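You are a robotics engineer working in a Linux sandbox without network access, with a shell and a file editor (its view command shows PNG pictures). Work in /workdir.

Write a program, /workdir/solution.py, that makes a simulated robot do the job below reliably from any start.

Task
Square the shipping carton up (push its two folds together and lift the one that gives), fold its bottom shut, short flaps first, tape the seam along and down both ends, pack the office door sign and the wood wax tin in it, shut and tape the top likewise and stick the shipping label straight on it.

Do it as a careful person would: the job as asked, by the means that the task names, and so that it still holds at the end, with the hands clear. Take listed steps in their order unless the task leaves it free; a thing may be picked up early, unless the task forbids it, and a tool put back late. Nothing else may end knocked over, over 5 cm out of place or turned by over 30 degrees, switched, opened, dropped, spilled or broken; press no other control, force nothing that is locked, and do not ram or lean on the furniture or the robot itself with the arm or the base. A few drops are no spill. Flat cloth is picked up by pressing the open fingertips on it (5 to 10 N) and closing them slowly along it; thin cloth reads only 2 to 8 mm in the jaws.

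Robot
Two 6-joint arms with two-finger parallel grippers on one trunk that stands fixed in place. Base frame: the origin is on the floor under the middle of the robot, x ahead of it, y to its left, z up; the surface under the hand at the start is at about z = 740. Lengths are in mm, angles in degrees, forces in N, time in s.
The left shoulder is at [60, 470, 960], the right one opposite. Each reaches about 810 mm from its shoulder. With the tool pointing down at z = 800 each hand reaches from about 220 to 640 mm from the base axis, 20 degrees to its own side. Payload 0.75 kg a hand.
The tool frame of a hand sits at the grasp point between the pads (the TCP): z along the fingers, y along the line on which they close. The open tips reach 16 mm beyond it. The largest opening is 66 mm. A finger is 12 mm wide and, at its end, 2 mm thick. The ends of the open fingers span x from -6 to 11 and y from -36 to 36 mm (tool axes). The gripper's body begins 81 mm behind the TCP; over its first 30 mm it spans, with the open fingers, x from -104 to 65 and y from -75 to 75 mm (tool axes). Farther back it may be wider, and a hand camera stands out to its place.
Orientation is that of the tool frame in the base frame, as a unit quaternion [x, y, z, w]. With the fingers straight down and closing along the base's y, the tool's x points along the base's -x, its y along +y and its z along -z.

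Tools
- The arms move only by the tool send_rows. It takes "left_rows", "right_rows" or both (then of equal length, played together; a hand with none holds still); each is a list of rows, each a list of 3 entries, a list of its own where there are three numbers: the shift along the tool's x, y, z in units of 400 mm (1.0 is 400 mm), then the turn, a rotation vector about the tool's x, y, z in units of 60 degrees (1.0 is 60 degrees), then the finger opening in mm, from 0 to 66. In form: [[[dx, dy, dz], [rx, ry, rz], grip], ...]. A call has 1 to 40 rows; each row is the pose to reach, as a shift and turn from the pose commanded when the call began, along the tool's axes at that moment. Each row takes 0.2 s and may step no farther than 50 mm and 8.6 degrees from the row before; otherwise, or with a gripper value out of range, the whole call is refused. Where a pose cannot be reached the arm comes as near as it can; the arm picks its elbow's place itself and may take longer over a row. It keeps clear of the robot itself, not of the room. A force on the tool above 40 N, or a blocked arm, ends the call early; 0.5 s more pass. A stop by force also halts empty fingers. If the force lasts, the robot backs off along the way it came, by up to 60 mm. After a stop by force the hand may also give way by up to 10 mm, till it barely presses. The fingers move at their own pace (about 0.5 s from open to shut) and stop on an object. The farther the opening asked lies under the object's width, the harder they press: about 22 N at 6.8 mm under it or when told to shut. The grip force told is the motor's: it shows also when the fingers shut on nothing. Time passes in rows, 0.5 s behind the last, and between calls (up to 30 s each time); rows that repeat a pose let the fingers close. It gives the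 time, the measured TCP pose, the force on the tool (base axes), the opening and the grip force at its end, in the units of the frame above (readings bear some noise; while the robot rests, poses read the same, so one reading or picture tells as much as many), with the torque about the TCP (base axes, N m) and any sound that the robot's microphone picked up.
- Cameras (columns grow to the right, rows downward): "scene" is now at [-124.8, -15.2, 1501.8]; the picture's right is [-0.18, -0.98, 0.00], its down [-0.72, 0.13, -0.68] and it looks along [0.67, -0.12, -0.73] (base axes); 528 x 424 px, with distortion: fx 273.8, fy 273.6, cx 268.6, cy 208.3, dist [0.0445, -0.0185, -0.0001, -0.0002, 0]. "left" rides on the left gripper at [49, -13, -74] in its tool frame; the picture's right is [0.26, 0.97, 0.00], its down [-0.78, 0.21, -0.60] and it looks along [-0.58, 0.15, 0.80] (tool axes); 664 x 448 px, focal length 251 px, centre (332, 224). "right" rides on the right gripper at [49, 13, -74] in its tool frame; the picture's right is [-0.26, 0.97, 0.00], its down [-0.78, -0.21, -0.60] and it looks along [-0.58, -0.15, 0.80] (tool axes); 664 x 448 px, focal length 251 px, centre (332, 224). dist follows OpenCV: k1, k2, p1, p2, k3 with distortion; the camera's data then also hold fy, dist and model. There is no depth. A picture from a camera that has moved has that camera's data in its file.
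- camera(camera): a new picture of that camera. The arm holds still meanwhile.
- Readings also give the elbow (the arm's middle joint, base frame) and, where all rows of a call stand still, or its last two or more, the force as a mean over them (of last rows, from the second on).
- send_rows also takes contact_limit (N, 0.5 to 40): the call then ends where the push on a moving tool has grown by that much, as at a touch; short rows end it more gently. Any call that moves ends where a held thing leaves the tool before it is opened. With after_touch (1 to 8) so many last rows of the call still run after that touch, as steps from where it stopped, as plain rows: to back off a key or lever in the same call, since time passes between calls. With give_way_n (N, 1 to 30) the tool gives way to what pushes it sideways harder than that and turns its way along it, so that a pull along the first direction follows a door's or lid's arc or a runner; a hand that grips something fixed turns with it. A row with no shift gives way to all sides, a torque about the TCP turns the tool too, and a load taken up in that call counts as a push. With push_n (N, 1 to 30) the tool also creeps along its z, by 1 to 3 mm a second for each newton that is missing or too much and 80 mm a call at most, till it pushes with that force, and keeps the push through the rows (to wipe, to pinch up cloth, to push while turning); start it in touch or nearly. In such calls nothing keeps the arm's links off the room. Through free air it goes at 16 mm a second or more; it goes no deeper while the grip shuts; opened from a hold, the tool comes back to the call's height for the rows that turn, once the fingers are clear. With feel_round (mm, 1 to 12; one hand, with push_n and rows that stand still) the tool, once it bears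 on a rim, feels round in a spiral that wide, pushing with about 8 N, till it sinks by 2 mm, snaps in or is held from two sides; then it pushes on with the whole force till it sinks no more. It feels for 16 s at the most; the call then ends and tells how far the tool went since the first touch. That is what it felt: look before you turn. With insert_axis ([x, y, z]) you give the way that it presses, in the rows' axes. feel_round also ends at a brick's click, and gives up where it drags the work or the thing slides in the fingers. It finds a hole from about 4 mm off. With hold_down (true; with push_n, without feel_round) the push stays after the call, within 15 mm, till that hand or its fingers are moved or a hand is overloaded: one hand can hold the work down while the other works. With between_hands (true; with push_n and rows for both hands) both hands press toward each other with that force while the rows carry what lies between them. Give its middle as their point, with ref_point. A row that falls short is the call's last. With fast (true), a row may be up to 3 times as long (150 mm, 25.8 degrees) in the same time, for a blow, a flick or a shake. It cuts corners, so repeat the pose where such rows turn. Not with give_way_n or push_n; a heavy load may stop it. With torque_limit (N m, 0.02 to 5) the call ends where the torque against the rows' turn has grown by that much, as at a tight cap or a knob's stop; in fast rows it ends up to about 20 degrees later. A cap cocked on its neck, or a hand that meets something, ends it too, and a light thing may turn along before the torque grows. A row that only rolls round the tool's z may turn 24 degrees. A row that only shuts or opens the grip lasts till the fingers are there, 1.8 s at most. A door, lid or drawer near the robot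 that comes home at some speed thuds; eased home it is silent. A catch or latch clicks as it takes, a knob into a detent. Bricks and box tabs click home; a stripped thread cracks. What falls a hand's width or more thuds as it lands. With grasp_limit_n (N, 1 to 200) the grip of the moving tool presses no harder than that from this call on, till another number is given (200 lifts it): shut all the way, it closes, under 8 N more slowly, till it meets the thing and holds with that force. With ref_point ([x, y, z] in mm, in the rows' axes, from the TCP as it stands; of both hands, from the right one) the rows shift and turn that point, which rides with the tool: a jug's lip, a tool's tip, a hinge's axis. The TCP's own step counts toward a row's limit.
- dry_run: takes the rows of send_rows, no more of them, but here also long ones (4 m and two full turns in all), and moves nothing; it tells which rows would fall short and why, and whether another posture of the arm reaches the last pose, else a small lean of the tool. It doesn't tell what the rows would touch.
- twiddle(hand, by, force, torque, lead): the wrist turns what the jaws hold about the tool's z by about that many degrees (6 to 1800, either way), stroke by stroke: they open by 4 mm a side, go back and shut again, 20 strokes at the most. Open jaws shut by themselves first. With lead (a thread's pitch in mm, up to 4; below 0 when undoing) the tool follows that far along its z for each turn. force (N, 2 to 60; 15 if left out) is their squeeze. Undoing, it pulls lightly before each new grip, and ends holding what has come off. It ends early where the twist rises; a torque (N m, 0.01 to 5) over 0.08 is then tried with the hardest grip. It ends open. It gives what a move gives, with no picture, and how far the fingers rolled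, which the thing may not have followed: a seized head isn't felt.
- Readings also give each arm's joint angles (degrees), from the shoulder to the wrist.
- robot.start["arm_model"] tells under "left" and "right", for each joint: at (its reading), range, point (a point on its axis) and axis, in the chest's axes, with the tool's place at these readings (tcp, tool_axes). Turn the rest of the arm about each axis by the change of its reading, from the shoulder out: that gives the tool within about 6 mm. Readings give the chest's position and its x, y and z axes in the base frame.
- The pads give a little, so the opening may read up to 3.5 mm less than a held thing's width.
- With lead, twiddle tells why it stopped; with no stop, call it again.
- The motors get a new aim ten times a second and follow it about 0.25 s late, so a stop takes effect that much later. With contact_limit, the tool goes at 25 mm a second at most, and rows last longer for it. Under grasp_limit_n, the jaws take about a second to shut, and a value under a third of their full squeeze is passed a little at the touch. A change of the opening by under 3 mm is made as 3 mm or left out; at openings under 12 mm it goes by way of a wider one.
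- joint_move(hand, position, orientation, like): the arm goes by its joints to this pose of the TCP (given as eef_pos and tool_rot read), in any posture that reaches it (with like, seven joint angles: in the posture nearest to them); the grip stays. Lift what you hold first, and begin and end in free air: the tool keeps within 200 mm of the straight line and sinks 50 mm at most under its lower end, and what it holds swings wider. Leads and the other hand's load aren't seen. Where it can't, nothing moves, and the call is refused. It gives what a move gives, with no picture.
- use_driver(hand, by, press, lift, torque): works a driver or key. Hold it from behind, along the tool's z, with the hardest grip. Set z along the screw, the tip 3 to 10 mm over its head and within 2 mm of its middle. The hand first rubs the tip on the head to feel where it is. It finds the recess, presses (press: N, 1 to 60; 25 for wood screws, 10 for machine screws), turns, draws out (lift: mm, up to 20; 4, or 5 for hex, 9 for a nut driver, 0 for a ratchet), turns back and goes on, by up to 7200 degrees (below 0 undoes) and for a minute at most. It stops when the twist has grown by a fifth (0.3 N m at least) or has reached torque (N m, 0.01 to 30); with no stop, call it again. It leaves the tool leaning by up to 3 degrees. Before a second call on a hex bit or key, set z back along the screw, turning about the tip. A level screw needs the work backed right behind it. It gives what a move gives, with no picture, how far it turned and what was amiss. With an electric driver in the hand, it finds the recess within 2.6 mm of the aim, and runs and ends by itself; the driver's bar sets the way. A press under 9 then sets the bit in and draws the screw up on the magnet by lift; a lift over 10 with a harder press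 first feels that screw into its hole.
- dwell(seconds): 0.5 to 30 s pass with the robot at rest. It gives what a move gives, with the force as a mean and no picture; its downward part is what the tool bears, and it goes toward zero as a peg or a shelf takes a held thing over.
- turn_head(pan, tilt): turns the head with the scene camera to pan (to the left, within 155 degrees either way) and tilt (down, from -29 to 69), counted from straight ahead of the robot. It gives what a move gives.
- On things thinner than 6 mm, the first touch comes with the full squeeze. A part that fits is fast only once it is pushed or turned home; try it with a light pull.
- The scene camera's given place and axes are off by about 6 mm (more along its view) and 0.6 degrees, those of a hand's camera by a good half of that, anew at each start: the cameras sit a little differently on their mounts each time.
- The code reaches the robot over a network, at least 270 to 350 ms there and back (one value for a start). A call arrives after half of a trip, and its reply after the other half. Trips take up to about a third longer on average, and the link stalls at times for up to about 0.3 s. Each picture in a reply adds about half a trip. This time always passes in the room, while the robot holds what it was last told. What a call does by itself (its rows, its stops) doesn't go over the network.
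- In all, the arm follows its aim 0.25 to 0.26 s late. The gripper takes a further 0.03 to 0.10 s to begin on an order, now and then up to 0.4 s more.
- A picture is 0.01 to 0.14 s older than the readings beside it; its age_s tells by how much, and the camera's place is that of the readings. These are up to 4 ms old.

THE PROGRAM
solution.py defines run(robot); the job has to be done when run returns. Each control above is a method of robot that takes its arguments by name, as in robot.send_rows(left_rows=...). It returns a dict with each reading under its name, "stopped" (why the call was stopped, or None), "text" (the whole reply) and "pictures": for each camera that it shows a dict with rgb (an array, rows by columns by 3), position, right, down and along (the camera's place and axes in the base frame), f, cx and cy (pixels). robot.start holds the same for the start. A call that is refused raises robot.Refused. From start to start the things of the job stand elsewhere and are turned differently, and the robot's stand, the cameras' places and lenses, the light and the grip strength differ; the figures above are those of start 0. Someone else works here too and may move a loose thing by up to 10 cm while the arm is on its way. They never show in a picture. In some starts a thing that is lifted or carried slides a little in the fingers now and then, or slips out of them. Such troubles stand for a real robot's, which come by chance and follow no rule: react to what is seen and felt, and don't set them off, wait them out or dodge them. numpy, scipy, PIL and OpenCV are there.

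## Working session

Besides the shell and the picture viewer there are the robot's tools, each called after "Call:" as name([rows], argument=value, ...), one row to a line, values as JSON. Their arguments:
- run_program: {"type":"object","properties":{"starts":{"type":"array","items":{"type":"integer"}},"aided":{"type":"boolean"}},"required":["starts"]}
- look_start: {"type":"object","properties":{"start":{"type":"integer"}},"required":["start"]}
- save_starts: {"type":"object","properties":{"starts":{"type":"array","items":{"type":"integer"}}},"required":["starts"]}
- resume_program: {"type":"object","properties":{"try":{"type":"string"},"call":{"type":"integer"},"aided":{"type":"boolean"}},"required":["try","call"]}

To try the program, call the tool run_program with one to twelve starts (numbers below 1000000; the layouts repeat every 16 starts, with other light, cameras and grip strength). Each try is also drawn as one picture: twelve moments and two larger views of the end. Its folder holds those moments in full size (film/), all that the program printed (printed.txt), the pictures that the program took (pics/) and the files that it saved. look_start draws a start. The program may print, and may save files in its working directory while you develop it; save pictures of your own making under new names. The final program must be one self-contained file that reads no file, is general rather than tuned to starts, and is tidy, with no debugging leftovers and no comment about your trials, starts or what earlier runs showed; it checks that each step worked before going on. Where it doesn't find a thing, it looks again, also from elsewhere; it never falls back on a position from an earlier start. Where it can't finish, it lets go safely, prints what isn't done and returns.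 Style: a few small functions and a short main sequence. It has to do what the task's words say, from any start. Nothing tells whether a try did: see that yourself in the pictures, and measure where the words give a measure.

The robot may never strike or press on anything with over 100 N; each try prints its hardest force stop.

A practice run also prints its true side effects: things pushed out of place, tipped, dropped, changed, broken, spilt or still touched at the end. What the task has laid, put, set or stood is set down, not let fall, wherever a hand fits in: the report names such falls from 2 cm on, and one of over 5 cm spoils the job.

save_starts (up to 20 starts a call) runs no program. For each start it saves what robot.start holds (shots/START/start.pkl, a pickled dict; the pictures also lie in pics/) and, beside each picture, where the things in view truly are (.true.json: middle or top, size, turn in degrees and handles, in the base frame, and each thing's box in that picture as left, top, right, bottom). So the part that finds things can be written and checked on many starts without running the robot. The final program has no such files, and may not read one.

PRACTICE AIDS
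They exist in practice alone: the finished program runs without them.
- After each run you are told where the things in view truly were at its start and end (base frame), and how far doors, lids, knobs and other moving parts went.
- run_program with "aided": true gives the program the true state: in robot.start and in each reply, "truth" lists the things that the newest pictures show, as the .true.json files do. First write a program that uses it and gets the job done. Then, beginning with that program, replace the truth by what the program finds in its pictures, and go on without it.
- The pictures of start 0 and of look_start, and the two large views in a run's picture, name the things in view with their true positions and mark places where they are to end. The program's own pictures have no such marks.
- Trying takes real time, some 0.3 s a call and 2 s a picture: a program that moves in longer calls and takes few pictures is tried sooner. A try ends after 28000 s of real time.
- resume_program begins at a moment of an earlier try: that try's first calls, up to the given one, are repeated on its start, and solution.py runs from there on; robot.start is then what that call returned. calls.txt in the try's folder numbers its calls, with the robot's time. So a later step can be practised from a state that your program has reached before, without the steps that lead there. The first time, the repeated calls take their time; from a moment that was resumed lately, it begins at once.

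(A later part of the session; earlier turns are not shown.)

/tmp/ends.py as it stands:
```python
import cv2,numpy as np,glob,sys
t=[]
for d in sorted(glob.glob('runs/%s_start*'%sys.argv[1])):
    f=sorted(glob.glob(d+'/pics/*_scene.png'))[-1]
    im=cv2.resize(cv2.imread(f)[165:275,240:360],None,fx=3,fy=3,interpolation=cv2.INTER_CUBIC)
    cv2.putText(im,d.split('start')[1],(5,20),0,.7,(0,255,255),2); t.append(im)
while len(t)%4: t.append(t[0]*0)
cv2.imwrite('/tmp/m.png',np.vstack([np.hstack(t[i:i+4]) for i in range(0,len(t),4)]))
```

Call:
run_program(starts=[84,85,86,87,88,89,90,91,92,93,94,95])

```text
start 84: the program ran to its end; ended at 1575 s after 667 calls; force stops 1, the hardest at 44 N; side effects: none; picture: runs/098_start84/film.png
truly, at the start (base frame, mm): shipping carton middle [396.0, -149.0, 742.0], turned -86.0 degrees; office door sign middle [396.0, 79.0, 752.0], turned -92.0 degrees; shipping carton inside top [351.0, -152.0, 818.0], turned -86.0 degrees; wood wax tin middle [425.0, 205.0, 753.0], turned -109.0 degrees; shipping label middle [539.0, 96.0, 815.0], turned -106.0 degrees; shipping carton left bottom flap middle [309.0, -119.0, 748.0], turned to 0.0 degrees (shut 90.0, open 0.0); label feeder middle [564.0, 88.0, 777.0], turned -106.0 degrees; shipping carton front bottom flap middle [307.0, -155.0, 742.0], turned to 0.0 degrees (shut 90.0, open 0.0); shipping carton left wall middle [394.0, -114.0, 748.0], turned to 2.0 degrees (shut 90.0, open 0.0); shipping carton left top flap middle [478.0, -109.0, 748.0], turned to 0.0 degrees (shut 90.0, open 0.0); shipping carton back bottom flap middle [317.0, -304.0, 751.0], turned to 0.0 degrees (shut 90.0, open 0.0); shipping carton back wall middle [406.0,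 -299.0, 751.0], turned to 178.0 degrees (shut 90.0, open 0.0); shipping carton front top flap middle [485.0, -143.0, 742.0], turned to 0.0 degrees (shut 90.0, open 0.0); shipping carton back top flap middle [494.0, -293.0, 751.0], turned to 0.0 degrees (shut 90.0, open 0.0)
truly, at the end (base frame, mm): shipping carton middle [289.0, -186.0, 792.0], turned 142.0 degrees; office door sign middle [365.0, -96.0, 759.0], turned -36.0 degrees; shipping carton inside top [337.0, -125.0, 748.0], turned 142.0 degrees; wood wax tin middle [319.0, -151.0, 756.0], turned -8.0 degrees; shipping label middle [539.0, 96.0, 815.0], turned -106.0 degrees; shipping carton front top flap middle [308.0, -161.0, 866.0], turned to 53.3 degrees (shut 90.0, open 0.0); shipping carton left top flap middle [394.0, -170.0, 838.0], turned to 92.0 degrees (shut 90.0, open 0.0)
truly, parts that move: shipping carton left bottom flap turns from 90 (shut) to 0 (open) degrees: 0 at the start, -0.9 to 148.4 on the way, 89.7 at the end; shipping carton front bottom flap turns from 90 (shut) to 0 (open) degrees: 0 at the start, -34.3 to 90.4 on the way, 90 at the end; shipping carton left wall turns from 90 (shut) to 0 (open) degrees: 2 at the start, 2 to 135 on the way, 89.2 at the end; shipping carton left top flap turns from 90 (shut) to 0 (open) degrees: 0 at the start, 0 to 152.3 on the way, 92 at the end; shipping carton back bottom flap turns from 90 (shut) to 0 (open) degrees: 0 at the start, -32.7 to 90.4 on the way, 90 at the end; shipping carton back wall turns from 90 (shut) to 0 (open) degrees: 178 at the start, 45 to 178 on the way, 90.8 at the end; shipping carton front top flap turns from 90 (shut) to 0 (open) degrees: 0 at the start, -29.4 to 90.5 on the way, 53.3 at the end; shipping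 carton back top flap turns from 90 (shut) to 0 (open) degrees: 0 at the start, -33.3 to 90.5 on the way, 53.4 at the end
Trouble: the door sign was missed
Trouble: the tape gun has slipped from the hand
Trouble: the tape gun does not stay in sight
Trouble: the tape gun does not stay in sight
Trouble: the tape gun does not stay in sight
Trouble: the tape gun does not stay in sight
Trouble: the tape gun does not stay in sight
Not done: shut and tape the top, put the tape gun back again, stick the label on

start 85: the program ran to its end; ended at 1504 s after 617 calls; force stops 0; side effects: none; picture: runs/098_start85/film.png
truly, at the start (base frame, mm): shipping carton middle [499.0, -172.0, 742.0], turned -79.0 degrees; office door sign middle [423.0, 37.0, 752.0], turned -43.0 degrees; shipping carton inside top [455.0, -180.0, 818.0], turned -79.0 degrees; wood wax tin middle [500.0, 220.0, 753.0], turned 106.0 degrees; shipping label middle [585.0, 96.0, 815.0], turned -97.0 degrees; shipping carton left bottom flap middle [409.0, -153.0, 748.0], turned to 0.0 degrees (shut 90.0, open 0.0); shipping carton front bottom flap middle [411.0, -189.0, 742.0], turned to 0.0 degrees (shut 90.0, open 0.0); shipping carton back bottom flap middle [440.0, -336.0, 751.0], turned to 0.0 degrees (shut 90.0, open 0.0); shipping carton left wall middle [492.0, -137.0, 748.0], turned to 2.0 degrees (shut 90.0, open 0.0); shipping carton back wall middle [527.0, -319.0, 751.0], turned to 178.0 degrees (shut 90.0, open 0.0); shipping carton left top flap middle [575.0, -121.0, 748.0], turned to 0.0 degrees (shut 90.0, open 0.0); shipping carton front top flap middle [586.0, -155.0, 742.0], turned to 0.0 degrees (shut 90.0, open 0.0); shipping carton back top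 flap middle [614.0, -302.0, 751.0], turned to 0.0 degrees (shut 90.0, open 0.0); label feeder middle [611.0, 93.0, 777.0], turned -97.0 degrees
truly, at the end (base frame, mm): shipping carton middle [293.0, -188.0, 792.0], turned 136.0 degrees; shipping label middle [366.0, -101.0, 845.0], turned -133.0 degrees; shipping carton front top flap middle [320.0, -160.0, 843.0], turned to 90.3 degrees (shut 90.0, open 0.0); shipping carton left top flap middle [398.0, -183.0, 838.0], turned to 91.6 degrees (shut 90.0, open 0.0); red tape gun middle [479.0, -611.0, 769.0], turned 2.0 degrees; shipping carton left wall middle [426.0, -209.0, 792.0], turned to 88.4 degrees (shut 90.0, open 0.0)
truly, parts that move: shipping carton left bottom flap turns from 90 (shut) to 0 (open) degrees: 0 at the start, -2.2 to 144 on the way, 89.7 at the end; shipping carton front bottom flap turns from 90 (shut) to 0 (open) degrees: 0 at the start, -34.3 to 90.3 on the way, 90 at the end; shipping carton back bottom flap turns from 90 (shut) to 0 (open) degrees: 0 at the start, -27.6 to 90.4 on the way, 90 at the end; shipping carton left wall turns from 90 (shut) to 0 (open) degrees: 2 at the start, 2 to 135 on the way, 88.4 at the end; shipping carton back wall turns from 90 (shut) to 0 (open) degrees: 178 at the start, 45 to 178 on the way, 91.6 at the end; shipping carton left top flap turns from 90 (shut) to 0 (open) degrees: 0 at the start, 0 to 151.8 on the way, 91.6 at the end; shipping carton front top flap turns from 90 (shut) to 0 (open) degrees: 0 at the start, -32.9 to 90.5 on the way, 90.3 at the end; shipping carton back top flap turns from 90 (shut) to 0 (open) degrees: 0 at the start, -30.9 to 90.5 on the way, 90.5 at the end
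Trouble: the label is not in the hand
Done.

start 86: the program ran to its end; ended at 1542 s after 609 calls; force stops 0; side effects: none; picture: runs/098_start86/film.png
truly, at the start (base frame, mm): office door sign middle [460.0, -29.0, 752.0], turned -26.0 degrees; shipping carton inside top [504.0, -234.0, 818.0], turned -108.0 degrees; wood wax tin middle [385.0, 156.0, 753.0], turned 91.0 degrees; shipping label middle [550.0, 151.0, 815.0], turned -115.0 degrees; shipping carton front bottom flap middle [462.0, -221.0, 742.0], turned to 0.0 degrees (shut 90.0, open 0.0); shipping carton left bottom flap middle [476.0, -189.0, 748.0], turned to 0.0 degrees (shut 90.0, open 0.0); shipping carton back bottom flap middle [415.0, -363.0, 751.0], turned to 0.0 degrees (shut 90.0, open 0.0); shipping carton left wall middle [557.0, -215.0, 748.0], turned to 2.0 degrees (shut 90.0, open 0.0); label feeder middle [574.0, 140.0, 777.0], turned -115.0 degrees; shipping carton back wall middle [500.0, -391.0, 751.0], turned to 178.0 degrees (shut 90.0, open 0.0); shipping carton left top flap middle [638.0, -241.0, 748.0], turned to 0.0 degrees (shut 90.0, open 0.0); shipping carton front top flap middle [631.0, -276.0, 742.0], turned to 0.0 degrees (shut 90.0, open 0.0); shipping carton back top flap middle [585.0, -418.0, 751.0], turned to 0.0 degrees (shut 90.0, open 0.0)
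truly, at the end (base frame, mm): shipping carton middle [346.0, -219.0, 792.0], turned 128.0 degrees; shipping label middle [427.0, -145.0, 846.0], turned -141.0 degrees; shipping carton front top flap middle [376.0, -196.0, 843.0], turned to 90.2 degrees (shut 90.0, open 0.0); shipping carton left top flap middle [449.0, -228.0, 838.0], turned to 91.9 degrees (shut 90.0, open 0.0); shipping carton left wall middle [474.0, -257.0, 792.0], turned to 87.4 degrees (shut 90.0, open 0.0)
truly, parts that move: shipping carton front bottom flap turns from 90 (shut) to 0 (open) degrees: 0 at the start, -35 to 90.4 on the way, 90 at the end; shipping carton left bottom flap turns from 90 (shut) to 0 (open) degrees: 0 at the start, -1.1 to 153.2 on the way, 89.7 at the end; shipping carton back bottom flap turns from 90 (shut) to 0 (open) degrees: 0 at the start, -34.4 to 90.4 on the way, 90 at the end; shipping carton left wall turns from 90 (shut) to 0 (open) degrees: 2 at the start, 2 to 135 on the way, 87.4 at the end; shipping carton back wall turns from 90 (shut) to 0 (open) degrees: 178 at the start, 45 to 178 on the way, 92.5 at the end; shipping carton left top flap turns from 90 (shut) to 0 (open) degrees: 0 at the start, 0 to 152.3 on the way, 91.9 at the end; shipping carton front top flap turns from 90 (shut) to 0 (open) degrees: 0 at the start, -33.3 to 90.4 on the way, 90.2 at the end; shipping carton back top flap turns from 90 (shut) to 0 (open) degrees: 0 at the start, -26.7 to 90.4 on the way, 90.4 at the end
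Done.

start 87: the program ran to its end; ended at 1364 s after 578 calls; force stops 0; side effects: none; picture: runs/098_start87/film.png
truly, at the start (base frame, mm): office door sign middle [330.0, 81.0, 752.0], turned 8.0 degrees; shipping carton inside top [343.0, -164.0, 818.0], turned -87.0 degrees; wood wax tin middle [567.0, 235.0, 753.0], turned -64.0 degrees; shipping label middle [536.0, 91.0, 815.0], turned -84.0 degrees; shipping carton back wall middle [394.0, -312.0, 751.0], turned to 178.0 degrees (shut 90.0, open 0.0); shipping carton back top flap middle [483.0, -308.0, 751.0], turned to 0.0 degrees (shut 90.0, open 0.0); shipping carton left wall middle [386.0, -127.0, 748.0], turned to 2.0 degrees (shut 90.0, open 0.0); shipping carton back bottom flap middle [306.0, -316.0, 751.0], turned to 0.0 degrees (shut 90.0, open 0.0); shipping carton front top flap middle [476.0, -158.0, 742.0], turned to 0.0 degrees (shut 90.0, open 0.0); shipping carton left top flap middle [471.0, -123.0, 748.0], turned to 0.0 degrees (shut 90.0, open 0.0); shipping carton front bottom flap middle [299.0, -166.0, 742.0], turned to 0.0 degrees (shut 90.0, open 0.0); shipping carton left bottom flap middle [301.0, -131.0, 748.0], turned to 0.0 degrees (shut 90.0, open 0.0); size tag middle [320.0, 940.0, 791.0], turned -84.0 degrees; folded green t-shirt middle [352.0, 935.0, 771.0], turned -89.0 degrees; folded green t-shirt middle [355.0, 939.0, 750.0], turned -91.0 degrees; red tape gun middle [473.0, -527.0, 769.0], turned 21.0 degrees
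truly, at the end (base frame, mm): shipping carton middle [274.0, -179.0, 792.0], turned 138.0 degrees; shipping label middle [342.0, -93.0, 845.0], turned -131.0 degrees; red tape gun middle [473.0, -529.0, 769.0], turned 23.0 degrees; shipping carton front top flap middle [299.0, -151.0, 843.0], turned to 90.3 degrees (shut 90.0, open 0.0); shipping carton left top flap middle [379.0, -172.0, 838.0], turned to 91.3 degrees (shut 90.0, open 0.0); shipping carton left wall middle [407.0, -197.0, 792.0], turned to 89.2 degrees (shut 90.0, open 0.0)
truly, parts that move: shipping carton back wall turns from 90 (shut) to 0 (open) degrees: 178 at the start, 45 to 178 on the way, 90.8 at the end; shipping carton back top flap turns from 90 (shut) to 0 (open) degrees: 0 at the start, -34.2 to 90.4 on the way, 90.4 at the end; shipping carton left wall turns from 90 (shut) to 0 (open) degrees: 2 at the start, 2 to 135 on the way, 89.2 at the end; shipping carton back bottom flap turns from 90 (shut) to 0 (open) degrees: 0 at the start, -27.5 to 90.3 on the way, 90 at the end; shipping carton front top flap turns from 90 (shut) to 0 (open) degrees: 0 at the start, -33.1 to 90.4 on the way, 90.3 at the end; shipping carton left top flap turns from 90 (shut) to 0 (open) degrees: 0 at the start, 0 to 151.5 on the way, 91.3 at the end; shipping carton front bottom flap turns from 90 (shut) to 0 (open) degrees: 0 at the start, -34.5 to 90.3 on the way, 90 at the end; shipping carton left bottom flap turns from 90 (shut) to 0 (open) degrees: 0 at the start, -0.2 to 143.6 on the way, 89.7 at the end
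Done.

start 88: the program ran to its end; ended at 1446 s after 607 calls; force stops 0; side effects: none; picture: runs/098_start88/film.png
truly, at the start (base frame, mm): shipping carton middle [401.0, -87.0, 742.0], turned -72.0 degrees; office door sign middle [406.0, 142.0, 752.0], turned -7.0 degrees; shipping carton inside top [358.0, -101.0, 818.0], turned -72.0 degrees; wood wax tin middle [423.0, 258.0, 753.0], turned -49.0 degrees; shipping label middle [599.0, 179.0, 815.0], turned -117.0 degrees; shipping carton left bottom flap middle [309.0, -80.0, 748.0], turned to 0.0 degrees (shut 90.0, open 0.0); shipping carton front bottom flap middle [316.0, -115.0, 742.0], turned to 0.0 degrees (shut 90.0, open 0.0); shipping carton left wall middle [390.0, -54.0, 748.0], turned to 2.0 degrees (shut 90.0, open 0.0); shipping carton back bottom flap middle [363.0, -257.0, 751.0], turned to 0.0 degrees (shut 90.0, open 0.0); shipping carton left top flap middle [470.0, -27.0, 748.0], turned to 0.0 degrees (shut 90.0, open 0.0); shipping carton back wall middle [448.0, -229.0, 751.0], turned to 178.0 degrees (shut 90.0, open 0.0); shipping carton front top flap middle [485.0, -59.0, 742.0], turned to 0.0 degrees (shut 90.0, open 0.0); label feeder middle [622.0, 167.0, 777.0], turned -117.0 degrees; shipping carton back top flap middle [532.0, -201.0, 751.0], turned to 0.0 degrees (shut 90.0, open 0.0)
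truly, at the end (base frame, mm): shipping carton middle [297.0, -188.0, 792.0], turned 136.0 degrees; shipping label middle [361.0, -106.0, 845.0], turned -133.0 degrees; shipping carton front top flap middle [323.0, -160.0, 843.0], turned to 90.2 degrees (shut 90.0, open 0.0); shipping carton left top flap middle [400.0, -182.0, 839.0], turned to 90.7 degrees (shut 90.0, open 0.0); red tape gun middle [505.0, -461.0, 769.0], turned -13.0 degrees; shipping carton left wall middle [428.0, -207.0, 792.0], turned to 87.5 degrees (shut 90.0, open 0.0)
truly, parts that move: shipping carton left bottom flap turns from 90 (shut) to 0 (open) degrees: 0 at the start, -0.7 to 150 on the way, 89.7 at the end; shipping carton front bottom flap turns from 90 (shut) to 0 (open) degrees: 0 at the start, -34.5 to 90.3 on the way, 90 at the end; shipping carton left wall turns from 90 (shut) to 0 (open) degrees: 2 at the start, 2 to 135 on the way, 87.5 at the end; shipping carton back bottom flap turns from 90 (shut) to 0 (open) degrees: 0 at the start, -33.6 to 90.3 on the way, 90 at the end; shipping carton left top flap turns from 90 (shut) to 0 (open) degrees: 0 at the start, -0.2 to 150.3 on the way, 90.7 at the end; shipping carton back wall turns from 90 (shut) to 0 (open) degrees: 178 at the start, 45 to 178 on the way, 92.5 at the end; shipping carton front top flap turns from 90 (shut) to 0 (open) degrees: 0 at the start, -38.6 to 90.4 on the way, 90.2 at the end; shipping carton back top flap turns from 90 (shut) to 0 (open) degrees: 0 at the start, -32.3 to 90.4 on the way, 90.4 at the end
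Done.

start 89: the program ran to its end; ended at 1591 s after 640 calls; force stops 0; side effects: none; picture: runs/098_start89/film.png
truly, at the start (base frame, mm): shipping carton middle [415.0, -100.0, 742.0], turned -73.0 degrees; office door sign middle [335.0, 72.0, 752.0], turned 10.0 degrees; shipping carton inside top [373.0, -113.0, 818.0], turned -73.0 degrees; wood wax tin middle [391.0, 204.0, 753.0], turned 66.0 degrees; shipping label middle [545.0, 128.0, 815.0], turned -69.0 degrees; shipping carton left bottom flap middle [324.0, -92.0, 748.0], turned to 0.0 degrees (shut 90.0, open 0.0); shipping carton front bottom flap middle [330.0, -126.0, 742.0], turned to 0.0 degrees (shut 90.0, open 0.0); shipping carton back bottom flap middle [374.0, -270.0, 751.0], turned to 0.0 degrees (shut 90.0, open 0.0); shipping carton left wall middle [405.0, -67.0, 748.0], turned to 2.0 degrees (shut 90.0, open 0.0); shipping carton back wall middle [459.0, -244.0, 751.0], turned to 178.0 degrees (shut 90.0, open 0.0); label feeder middle [569.0, 138.0, 777.0], turned -69.0 degrees; shipping carton left top flap middle [486.0, -42.0, 748.0], turned to 0.0 degrees (shut 90.0, open 0.0); shipping carton front top flap middle [500.0, -74.0, 742.0], turned to 0.0 degrees (shut 90.0, open 0.0); shipping carton back top flap middle [544.0, -218.0, 751.0], turned to 0.0 degrees (shut 90.0, open 0.0); red tape gun middle [476.0, -458.0, 769.0], turned 11.0 degrees
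truly, at the end (base frame, mm): shipping carton middle [286.0, -182.0, 792.0], turned 140.0 degrees; shipping label middle [352.0, -97.0, 846.0], turned -130.0 degrees; red tape gun middle [478.0, -457.0, 769.0], turned 12.0 degrees; shipping carton front top flap middle [310.0, -153.0, 843.0], turned to 90.3 degrees (shut 90.0, open 0.0); shipping carton left top flap middle [391.0, -171.0, 838.0], turned to 91.9 degrees (shut 90.0, open 0.0); shipping carton left wall middle [420.0, -196.0, 792.0], turned to 89.5 degrees (shut 90.0, open 0.0)
truly, parts that move: shipping carton left bottom flap turns from 90 (shut) to 0 (open) degrees: 0 at the start, -0.6 to 145 on the way, 89.7 at the end; shipping carton front bottom flap turns from 90 (shut) to 0 (open) degrees: 0 at the start, -34.3 to 90.3 on the way, 90 at the end; shipping carton back bottom flap turns from 90 (shut) to 0 (open) degrees: 0 at the start, -30 to 90.3 on the way, 90 at the end; shipping carton left wall turns from 90 (shut) to 0 (open) degrees: 2 at the start, 2 to 135 on the way, 89.5 at the end; shipping carton back wall turns from 90 (shut) to 0 (open) degrees: 178 at the start, 45 to 178 on the way, 90.5 at the end; shipping carton left top flap turns from 90 (shut) to 0 (open) degrees: 0 at the start, 0 to 152.3 on the way, 91.9 at the end; shipping carton front top flap turns from 90 (shut) to 0 (open) degrees: 0 at the start, -30.9 to 90.4 on the way, 90.3 at the end; shipping carton back top flap turns from 90 (shut) to 0 (open) degrees: 0 at the start, -32.9 to 90.5 on the way, 90.4 at the end
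Trouble: the wax tin was missed
Trouble: stopped in row 16 (right hand): the held thing left the tool; the commanded pose is now the measured one
Done.

start 90: the program ran to its end; ended at 1531 s after 630 calls; force stops 0; side effects: none; picture: runs/098_start90/film.png
truly, at the start (base frame, mm): office door sign middle [439.0, 135.0, 752.0], turned -179.0 degrees; shipping carton inside top [466.0, -121.0, 818.0], turned -128.0 degrees; wood wax tin middle [360.0, 17.0, 753.0], turned 102.0 degrees; shipping label middle [595.0, 135.0, 815.0], turned -126.0 degrees; shipping carton back bottom flap middle [338.0, -211.0, 751.0], turned to 0.0 degrees (shut 90.0, open 0.0); shipping carton left bottom flap middle [456.0, -68.0, 748.0], turned to 0.0 degrees (shut 90.0, open 0.0); shipping carton front bottom flap middle [431.0, -93.0, 742.0], turned to 0.0 degrees (shut 90.0, open 0.0); label feeder middle [616.0, 119.0, 777.0], turned -126.0 degrees; shipping carton back wall middle [408.0, -266.0, 751.0], turned to 178.0 degrees (shut 90.0, open 0.0); shipping carton left wall middle [523.0, -121.0, 748.0], turned to 2.0 degrees (shut 90.0, open 0.0); shipping carton back top flap middle [478.0, -321.0, 751.0], turned to 0.0 degrees (shut 90.0, open 0.0)
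truly, at the end (base frame, mm): shipping carton middle [295.0, -188.0, 792.0], turned 136.0 degrees; shipping label middle [362.0, -101.0, 845.0], turned -134.0 degrees; shipping carton front top flap middle [321.0, -161.0, 843.0], turned to 90.2 degrees (shut 90.0, open 0.0); shipping carton left top flap middle [398.0, -183.0, 839.0], turned to 90.6 degrees (shut 90.0, open 0.0); shipping carton left wall middle [426.0, -209.0, 792.0], turned to 87.5 degrees (shut 90.0, open 0.0); red tape gun middle [524.0, -545.0, 769.0], turned 19.0 degrees
truly, parts that move: shipping carton back bottom flap turns from 90 (shut) to 0 (open) degrees: 0 at the start, -33.6 to 90.3 on the way, 90 at the end; shipping carton left bottom flap turns from 90 (shut) to 0 (open) degrees: 0 at the start, -0.2 to 150.1 on the way, 89.7 at the end; shipping carton front bottom flap turns from 90 (shut) to 0 (open) degrees: 0 at the start, -34.5 to 90.3 on the way, 90 at the end; shipping carton back wall turns from 90 (shut) to 0 (open) degrees: 178 at the start, 45 to 178 on the way, 92.5 at the end; shipping carton left wall turns from 90 (shut) to 0 (open) degrees: 2 at the start, 2 to 135 on the way, 87.5 at the end; shipping carton back top flap turns from 90 (shut) to 0 (open) degrees: 0 at the start, -32.5 to 90.4 on the way, 90.4 at the end; shipping carton front top flap turns from 90 (shut) to 0 (open) degrees: 0 at the start, -38.6 to 90.4 on the way, 90.2 at the end; shipping carton left top flap turns from 90 (shut) to 0 (open) degrees: 0 at the start, 0 to 150.6 on the way, 90.6 at the end
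Done.

start 91: the program ran to its end; ended at 1345 s after 566 calls; force stops 0; side effects: none; picture: runs/098_start91/film.png
truly, at the start (base frame, mm): shipping carton middle [456.0, -57.0, 742.0], turned -79.0 degrees; office door sign middle [393.0, 158.0, 752.0], turned 173.0 degrees; shipping carton inside top [412.0, -65.0, 818.0], turned -79.0 degrees; wood wax tin middle [447.0, 309.0, 753.0], turned -99.0 degrees; shipping label middle [560.0, 192.0, 815.0], turned -80.0 degrees; label feeder middle [585.0, 196.0, 777.0], turned -80.0 degrees; shipping carton left bottom flap middle [366.0, -39.0, 748.0], turned to 0.0 degrees (shut 90.0, open 0.0); shipping carton front bottom flap middle [368.0, -74.0, 742.0], turned to 0.0 degrees (shut 90.0, open 0.0); shipping carton left wall middle [449.0, -22.0, 748.0], turned to 2.0 degrees (shut 90.0, open 0.0); shipping carton left top flap middle [532.0, -6.0, 748.0], turned to 0.0 degrees (shut 90.0, open 0.0); shipping carton back bottom flap middle [397.0, -221.0, 751.0], turned to 0.0 degrees (shut 90.0, open 0.0); shipping carton front top flap middle [543.0, -40.0, 742.0], turned to 0.0 degrees (shut 90.0, open 0.0); shipping carton back wall middle [484.0, -204.0, 751.0], turned to 178.0 degrees (shut 90.0, open 0.0)
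truly, at the end (base frame, mm): shipping carton middle [271.0, -176.0, 792.0], turned 138.0 degrees; shipping label middle [336.0, -95.0, 845.0], turned -132.0 degrees; shipping carton front top flap middle [297.0, -148.0, 843.0], turned to 90.2 degrees (shut 90.0, open 0.0); red tape gun middle [489.0, -455.0, 769.0], turned 33.0 degrees; shipping carton left top flap middle [375.0, -168.0, 839.0], turned to 90.0 degrees (shut 90.0, open 0.0); shipping carton left wall middle [404.0, -193.0, 792.0], turned to 88.3 degrees (shut 90.0, open 0.0)
truly, parts that move: shipping carton left bottom flap turns from 90 (shut) to 0 (open) degrees: 0 at the start, -0.1 to 138.9 on the way, 89.7 at the end; shipping carton front bottom flap turns from 90 (shut) to 0 (open) degrees: 0 at the start, -33.9 to 90.3 on the way, 90 at the end; shipping carton left wall turns from 90 (shut) to 0 (open) degrees: 2 at the start, 2 to 135 on the way, 88.3 at the end; shipping carton left top flap turns from 90 (shut) to 0 (open) degrees: 0 at the start, 0 to 149.1 on the way, 90 at the end; shipping carton back bottom flap turns from 90 (shut) to 0 (open) degrees: 0 at the start, -31.6 to 90.3 on the way, 90 at the end; shipping carton front top flap turns from 90 (shut) to 0 (open) degrees: 0 at the start, -33.7 to 90.4 on the way, 90.2 at the end; shipping carton back wall turns from 90 (shut) to 0 (open) degrees: 178 at the start, 45 to 178 on the way, 91.7 at the end; shipping carton back top flap turns from 90 (shut) to 0 (open) degrees: 0 at the start, -36.7 to 90.4 on the way, 90.3 at the end
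Done.

start 92: the program ran to its end; ended at 1593 s after 642 calls; force stops 1, the hardest at 42 N; side effects: none; picture: runs/098_start92/film.png
truly, at the start (base frame, mm): shipping carton middle [420.0, -105.0, 742.0], turned -90.0 degrees; office door sign middle [384.0, 41.0, 752.0], turned 176.0 degrees; shipping carton inside top [375.0, -105.0, 818.0], turned -90.0 degrees; wood wax tin middle [342.0, 157.0, 753.0], turned -52.0 degrees; shipping label middle [520.0, 160.0, 815.0], turned -90.0 degrees; shipping carton left bottom flap middle [335.0, -70.0, 748.0], turned to 0.0 degrees (shut 90.0, open 0.0); shipping carton front bottom flap middle [331.0, -105.0, 742.0], turned to 0.0 degrees (shut 90.0, open 0.0); shipping carton back bottom flap middle [331.0, -255.0, 751.0], turned to 0.0 degrees (shut 90.0, open 0.0); shipping carton left wall middle [420.0, -70.0, 748.0], turned to 2.0 degrees (shut 90.0, open 0.0); shipping carton back wall middle [420.0, -255.0, 751.0], turned to 178.0 degrees (shut 90.0, open 0.0); shipping carton left top flap middle [505.0, -70.0, 748.0], turned to 0.0 degrees (shut 90.0, open 0.0); shipping carton front top flap middle [509.0, -105.0, 742.0], turned to 0.0 degrees (shut 90.0, open 0.0); shipping carton back top flap middle [509.0, -255.0, 751.0], turned to 0.0 degrees (shut 90.0, open 0.0); label feeder middle [546.0, 160.0, 777.0], turned -90.0 degrees
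truly, at the end (base frame, mm): shipping carton middle [278.0, -179.0, 792.0], turned 139.0 degrees; shipping label middle [345.0, -88.0, 845.0], turned -131.0 degrees; red tape gun middle [446.0, -517.0, 769.0], turned 11.0 degrees; shipping carton front top flap middle [303.0, -151.0, 843.0], turned to 90.3 degrees (shut 90.0, open 0.0); shipping carton left top flap middle [383.0, -170.0, 839.0], turned to 90.5 degrees (shut 90.0, open 0.0); shipping carton left wall middle [412.0, -194.0, 792.0], turned to 89.1 degrees (shut 90.0, open 0.0)
truly, parts that move: shipping carton left bottom flap turns from 90 (shut) to 0 (open) degrees: 0 at the start, -0.3 to 140.8 on the way, 89.7 at the end; shipping carton front bottom flap turns from 90 (shut) to 0 (open) degrees: 0 at the start, -33.9 to 90.3 on the way, 90 at the end; shipping carton back bottom flap turns from 90 (shut) to 0 (open) degrees: 0 at the start, -27.7 to 90.3 on the way, 90 at the end; shipping carton left wall turns from 90 (shut) to 0 (open) degrees: 2 at the start, 2 to 135 on the way, 89.1 at the end; shipping carton back wall turns from 90 (shut) to 0 (open) degrees: 178 at the start, 45 to 178 on the way, 90.9 at the end; shipping carton left top flap turns from 90 (shut) to 0 (open) degrees: 0 at the start, 0 to 147.8 on the way, 90.5 at the end; shipping carton front top flap turns from 90 (shut) to 0 (open) degrees: 0 at the start, -33.3 to 90.5 on the way, 90.3 at the end; shipping carton back top flap turns from 90 (shut) to 0 (open) degrees: 0 at the start, -33.4 to 90.5 on the way, 90.4 at the end
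Trouble: stopped in row 6 (right hand): the held thing left the tool; the commanded pose is now the measured one
Done.

start 93: the program ran to its end; ended at 702 s after 281 calls; force stops 0; side effects: none; picture: runs/098_start93/film.png
truly, at the start (base frame, mm): shipping carton middle [469.0, -147.0, 742.0], turned -75.0 degrees; office door sign middle [474.0, 88.0, 752.0], turned 19.0 degrees; shipping carton inside top [426.0, -158.0, 818.0], turned -75.0 degrees; wood wax tin middle [444.0, 184.0, 753.0], turned 113.0 degrees; shipping label middle [640.0, 133.0, 815.0], turned -108.0 degrees; shipping carton left bottom flap middle [378.0, -135.0, 748.0], turned to 0.0 degrees (shut 90.0, open 0.0); shipping carton front bottom flap middle [383.0, -170.0, 742.0], turned to 0.0 degrees (shut 90.0, open 0.0); shipping carton left wall middle [460.0, -113.0, 748.0], turned to 2.0 degrees (shut 90.0, open 0.0); shipping carton back bottom flap middle [421.0, -315.0, 751.0], turned to 0.0 degrees (shut 90.0, open 0.0); shipping carton left top flap middle [542.0, -92.0, 748.0], turned to 0.0 degrees (shut 90.0, open 0.0); shipping carton back wall middle [507.0, -292.0, 751.0], turned to 178.0 degrees (shut 90.0, open 0.0); shipping carton front top flap middle [555.0, -125.0, 742.0], turned to 0.0 degrees (shut 90.0, open 0.0); shipping carton back top flap middle [593.0, -270.0, 751.0], turned to 0.0 degrees (shut 90.0, open 0.0); label feeder middle [665.0, 125.0, 777.0], turned -108.0 degrees
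truly, at the end (base frame, mm): shipping carton middle [402.0, 189.0, 866.0], turned 155.0 degrees; office door sign middle [561.0, 330.0, 752.0], turned 1.0 degrees; wood wax tin middle [396.0, 330.0, 753.0], turned 150.0 degrees; shipping label middle [640.0, 133.0, 815.0], turned -108.0 degrees; shipping carton front bottom flap middle [395.0, 173.0, 950.0], turned to 28.4 degrees (shut 90.0, open 0.0); shipping carton right bottom flap middle [301.0, 151.0, 913.0], turned to 90.2 degrees (shut 90.0, open 0.0); shipping carton right wall middle [267.0, 167.0, 866.0], turned to 88.4 degrees (shut 90.0, open 0.0); shipping carton right top flap middle [267.0, 167.0, 781.0], turned to -0.0 degrees (shut 90.0, open 0.0); shipping carton back bottom flap middle [344.0, 73.0, 947.0], turned to 37.4 degrees (shut 90.0, open 0.0); shipping carton front top flap middle [400.0, 184.0, 778.0], turned to 7.8 degrees (shut 90.0, open 0.0); shipping carton left bottom flap middle [436.0, 90.0, 914.0], turned to 87.6 degrees (shut 90.0, open 0.0); shipping carton back wall middle [334.0, 51.0, 866.0], turned to 91.6 degrees (shut 90.0, open 0.0)
truly, parts that move: shipping carton left bottom flap turns from 90 (shut) to 0 (open) degrees: 0 at the start, 0 to 146 on the way, 87.6 at the end; shipping carton front bottom flap turns from 90 (shut) to 0 (open) degrees: 0 at the start, -33.7 to 77.1 on the way, 28.4 at the end; shipping carton left wall turns from 90 (shut) to 0 (open) degrees: 2 at the start, 2 to 135 on the way, 88.4 at the end; shipping carton back bottom flap turns from 90 (shut) to 0 (open) degrees: 0 at the start, -29.2 to 75.9 on the way, 37.4 at the end; shipping carton left top flap turns from 90 (shut) to 0 (open) degrees: 0 at the start, 0 to 0.2 on the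 way, 0.2 at the end; shipping carton back wall turns from 90 (shut) to 0 (open) degrees: 178 at the start, 45 to 178 on the way, 91.6 at the end; shipping carton front top flap turns from 90 (shut) to 0 (open) degrees: 0 at the start, -0.7 to 19.4 on the way, 7.8 at the end; shipping carton back top flap turns from 90 (shut) to 0 (open) degrees: 0 at the start, -19.3 to 1.8 on the way, -4.9 at the end
Trouble: the long flaps are not shut
Trouble: the carton is not as it should be
Trouble: the carton is not as it should be
Trouble: the carton is not as it should be
Trouble: the carton is not as it should be
Trouble: the carton is not as it should be
Not done: shut and tape the bottom, put the tape gun back, turn the carton over, spread its long top flaps, pack the door sign, pack the wax tin, fold the first short top flap, fold the second short top flap, shut and tape the top, put the tape gun back again, stick the label on

start 94: the program ran to its end; ended at 1804 s after 772 calls; force stops 1, the hardest at 40 N; side effects: none; picture: runs/098_start94/film.png
truly, at the start (base frame, mm): shipping carton middle [493.0, -235.0, 742.0], turned -103.0 degrees; office door sign middle [349.0, 54.0, 752.0], turned -11.0 degrees; shipping carton inside top [449.0, -225.0, 818.0], turned -103.0 degrees; wood wax tin middle [335.0, -47.0, 753.0], turned 79.0 degrees; shipping label middle [535.0, 46.0, 815.0], turned -117.0 degrees; shipping carton back wall middle [459.0, -381.0, 751.0], turned to 178.0 degrees (shut 90.0, open 0.0); shipping carton back bottom flap middle [373.0, -361.0, 751.0], turned to 0.0 degrees (shut 90.0, open 0.0); shipping carton back top flap middle [546.0, -401.0, 751.0], turned to 0.0 degrees (shut 90.0, open 0.0);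 shipping carton front bottom flap middle [406.0, -215.0, 742.0], turned to 0.0 degrees (shut 90.0, open 0.0); shipping carton left wall middle [501.0, -201.0, 748.0], turned to 2.0 degrees (shut 90.0, open 0.0); shipping carton left bottom flap middle [418.0, -182.0, 748.0], turned to 0.0 degrees (shut 90.0, open 0.0); shipping carton front top flap middle [579.0, -255.0, 742.0], turned to 0.0 degrees (shut 90.0, open 0.0); shipping carton left top flap middle [583.0, -220.0, 748.0], turned to 0.0 degrees (shut 90.0, open 0.0); label feeder middle [558.0, 35.0, 777.0], turned -117.0 degrees; leaflet middle [739.0, -322.0, 873.0], turned -92.0 degrees; red tape gun middle [456.0, -607.0, 769.0], turned 8.0 degrees
truly, at the end (base frame, mm): shipping carton middle [277.0, -182.0, 792.0], turned 138.0 degrees; shipping label middle [344.0, -96.0, 846.0], turned -132.0 degrees; red tape gun middle [455.0, -606.0, 769.0], turned 9.0 degrees; shipping carton front top flap middle [303.0, -154.0, 843.0], turned to 90.2 degrees (shut 90.0, open 0.0); shipping carton left top flap middle [381.0, -174.0, 839.0], turned to 90.5 degrees (shut 90.0, open 0.0); shipping carton left wall middle [410.0, -199.0, 792.0], turned to 88.0 degrees (shut 90.0, open 0.0)
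truly, parts that move: shipping carton back wall turns from 90 (shut) to 0 (open) degrees: 178 at the start, 45 to 178 on the way, 92 at the end; shipping carton back bottom flap turns from 90 (shut) to 0 (open) degrees: 0 at the start, -31.3 to 90.3 on the way, 90 at the end; shipping carton back top flap turns from 90 (shut) to 0 (open) degrees: 0 at the start, -35.5 to 90.4 on the way, 90.4 at the end; shipping carton front bottom flap turns from 90 (shut) to 0 (open) degrees: 0 at the start, -35.3 to 90.3 on the way, 90 at the end; shipping carton left wall turns from 90 (shut) to 0 (open) degrees: 2 at the start, 2 to 135 on the way, 88 at the end; shipping carton left bottom flap turns from 90 (shut) to 0 (open) degrees: 0 at the start, 0 to 135.9 on the way, 89.7 at the end; shipping carton front top flap turns from 90 (shut) to 0 (open) degrees: 0 at the start, -35.3 to 90.4 on the way, 90.2 at the end; shipping carton left top flap turns from 90 (shut) to 0 (open) degrees: 0 at the start, 0 to 149.5 on the way, 90.5 at the end
Trouble: a long flap has sprung back
Trouble: stopped in row 2 (right hand): the force on the tool passed its limit at 40 N (the readings are from after the stop); the commanded pose is now the measured one
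Trouble: the long flaps are not shut
Trouble: stopped in row 7 (left hand): the held thing left the tool; the commanded pose is now the measured one
Done.

start 95: the program ran to its end; ended at 1626 s after 670 calls; force stops 0; side effects: none; picture: runs/098_start95/film.png
truly, at the start (base frame, mm): shipping carton middle [342.0, -142.0, 742.0], turned -80.0 degrees; office door sign middle [339.0, 62.0, 752.0], turned -7.0 degrees; shipping carton inside top [298.0, -150.0, 818.0], turned -80.0 degrees; wood wax tin middle [290.0, 171.0, 753.0], turned -168.0 degrees; shipping label middle [505.0, 130.0, 815.0], turned -102.0 degrees; shipping carton left wall middle [336.0, -108.0, 748.0], turned to 2.0 degrees (shut 90.0, open 0.0); shipping carton left bottom flap middle [253.0, -122.0, 748.0], turned to 0.0 degrees (shut 90.0, open 0.0); shipping carton front bottom flap middle [255.0, -158.0, 742.0], turned to 0.0 degrees (shut 90.0, open 0.0); shipping carton left top flap middle [420.0, -93.0, 748.0], turned to 0.0 degrees (shut 90.0, open 0.0); shipping carton front top flap middle [430.0, -127.0, 742.0], turned to 0.0 degrees (shut 90.0, open 0.0); shipping carton back wall middle [368.0, -290.0, 751.0], turned to 178.0 degrees (shut 90.0, open 0.0); label feeder middle [531.0, 125.0, 777.0], turned -102.0 degrees; shipping carton back bottom flap middle [281.0, -305.0, 751.0], turned to 0.0 degrees (shut 90.0, open 0.0); shipping carton back top flap middle [456.0, -275.0, 751.0], turned to 0.0 degrees (shut 90.0, open 0.0)
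truly, at the end (base frame, mm): shipping carton middle [288.0, -180.0, 792.0], turned 140.0 degrees; shipping label middle [357.0, -93.0, 845.0], turned -130.0 degrees; red tape gun middle [379.0, -594.0, 769.0], turned 20.0 degrees; shipping carton front top flap middle [313.0, -150.0, 843.0], turned to 90.3 degrees (shut 90.0, open 0.0); shipping carton left top flap middle [393.0, -168.0, 838.0], turned to 92.0 degrees (shut 90.0, open 0.0); shipping carton left wall middle [423.0, -192.0, 792.0], turned to 89.5 degrees (shut 90.0, open 0.0)
truly, parts that move: shipping carton left wall turns from 90 (shut) to 0 (open) degrees: 2 at the start, 2 to 135 on the way, 89.5 at the end; shipping carton left bottom flap turns from 90 (shut) to 0 (open) degrees: 0 at the start, -0.9 to 149.1 on the way, 89.7 at the end; shipping carton front bottom flap turns from 90 (shut) to 0 (open) degrees: 0 at the start, -34 to 90.3 on the way, 90 at the end; shipping carton left top flap turns from 90 (shut) to 0 (open) degrees: 0 at the start, 0 to 152.2 on the way, 92 at the end; shipping carton front top flap turns from 90 (shut) to 0 (open) degrees: 0 at the start, -32.6 to 90.5 on the way, 90.3 at the end; shipping carton back wall turns from 90 (shut) to 0 (open) degrees: 178 at the start, 45 to 178 on the way, 90.5 at the end; shipping carton back bottom flap turns from 90 (shut) to 0 (open) degrees: 0 at the start, -33.9 to 90.4 on the way, 90 at the end; shipping carton back top flap turns from 90 (shut) to 0 (open) degrees: 0 at the start, -32.7 to 90.5 on the way, 90.4 at the end
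Trouble: the tape does not cover the seam
Done.
```

```bash
cd /workdir; python3 /tmp/ends.py 098; cat runs/098_start93/printed.txt; tail -n 5 runs/098_start93/calls.txt; ls runs/098_start93 runs/098_start93/film
```

```text
Trouble: the long flaps are not shut
Trouble: the carton is not as it should be
Trouble: the carton is not as it should be
Trouble: the carton is not as it should be
Trouble: the carton is not as it should be
Trouble: the carton is not as it should be
Not done: shut and tape the bottom, put the tape gun back, turn the carton over, spread its long top flaps, pack the door sign, pack the wax tin, fold the first short top flap, fold the second short top flap, shut and tape the top, put the tape gun back again, stick the label on
277 694.9 s send_rows
278 696.9 s send_rows
279 698.4 s send_rows
280 700.3 s send_rows
281 701.5 s send_rows
runs/098_start93:
calls.txt
film
film.png
pics
printed.txt
solution.py

runs/098_start93/film:
00_0s.png
01_75s.png
02_116s.png
03_180s.png
04_266s.png
05_366s.png
06_428s.png
07_506s.png
08_565s.png
09_645s.png
10_669s.png
11_702s.png
```

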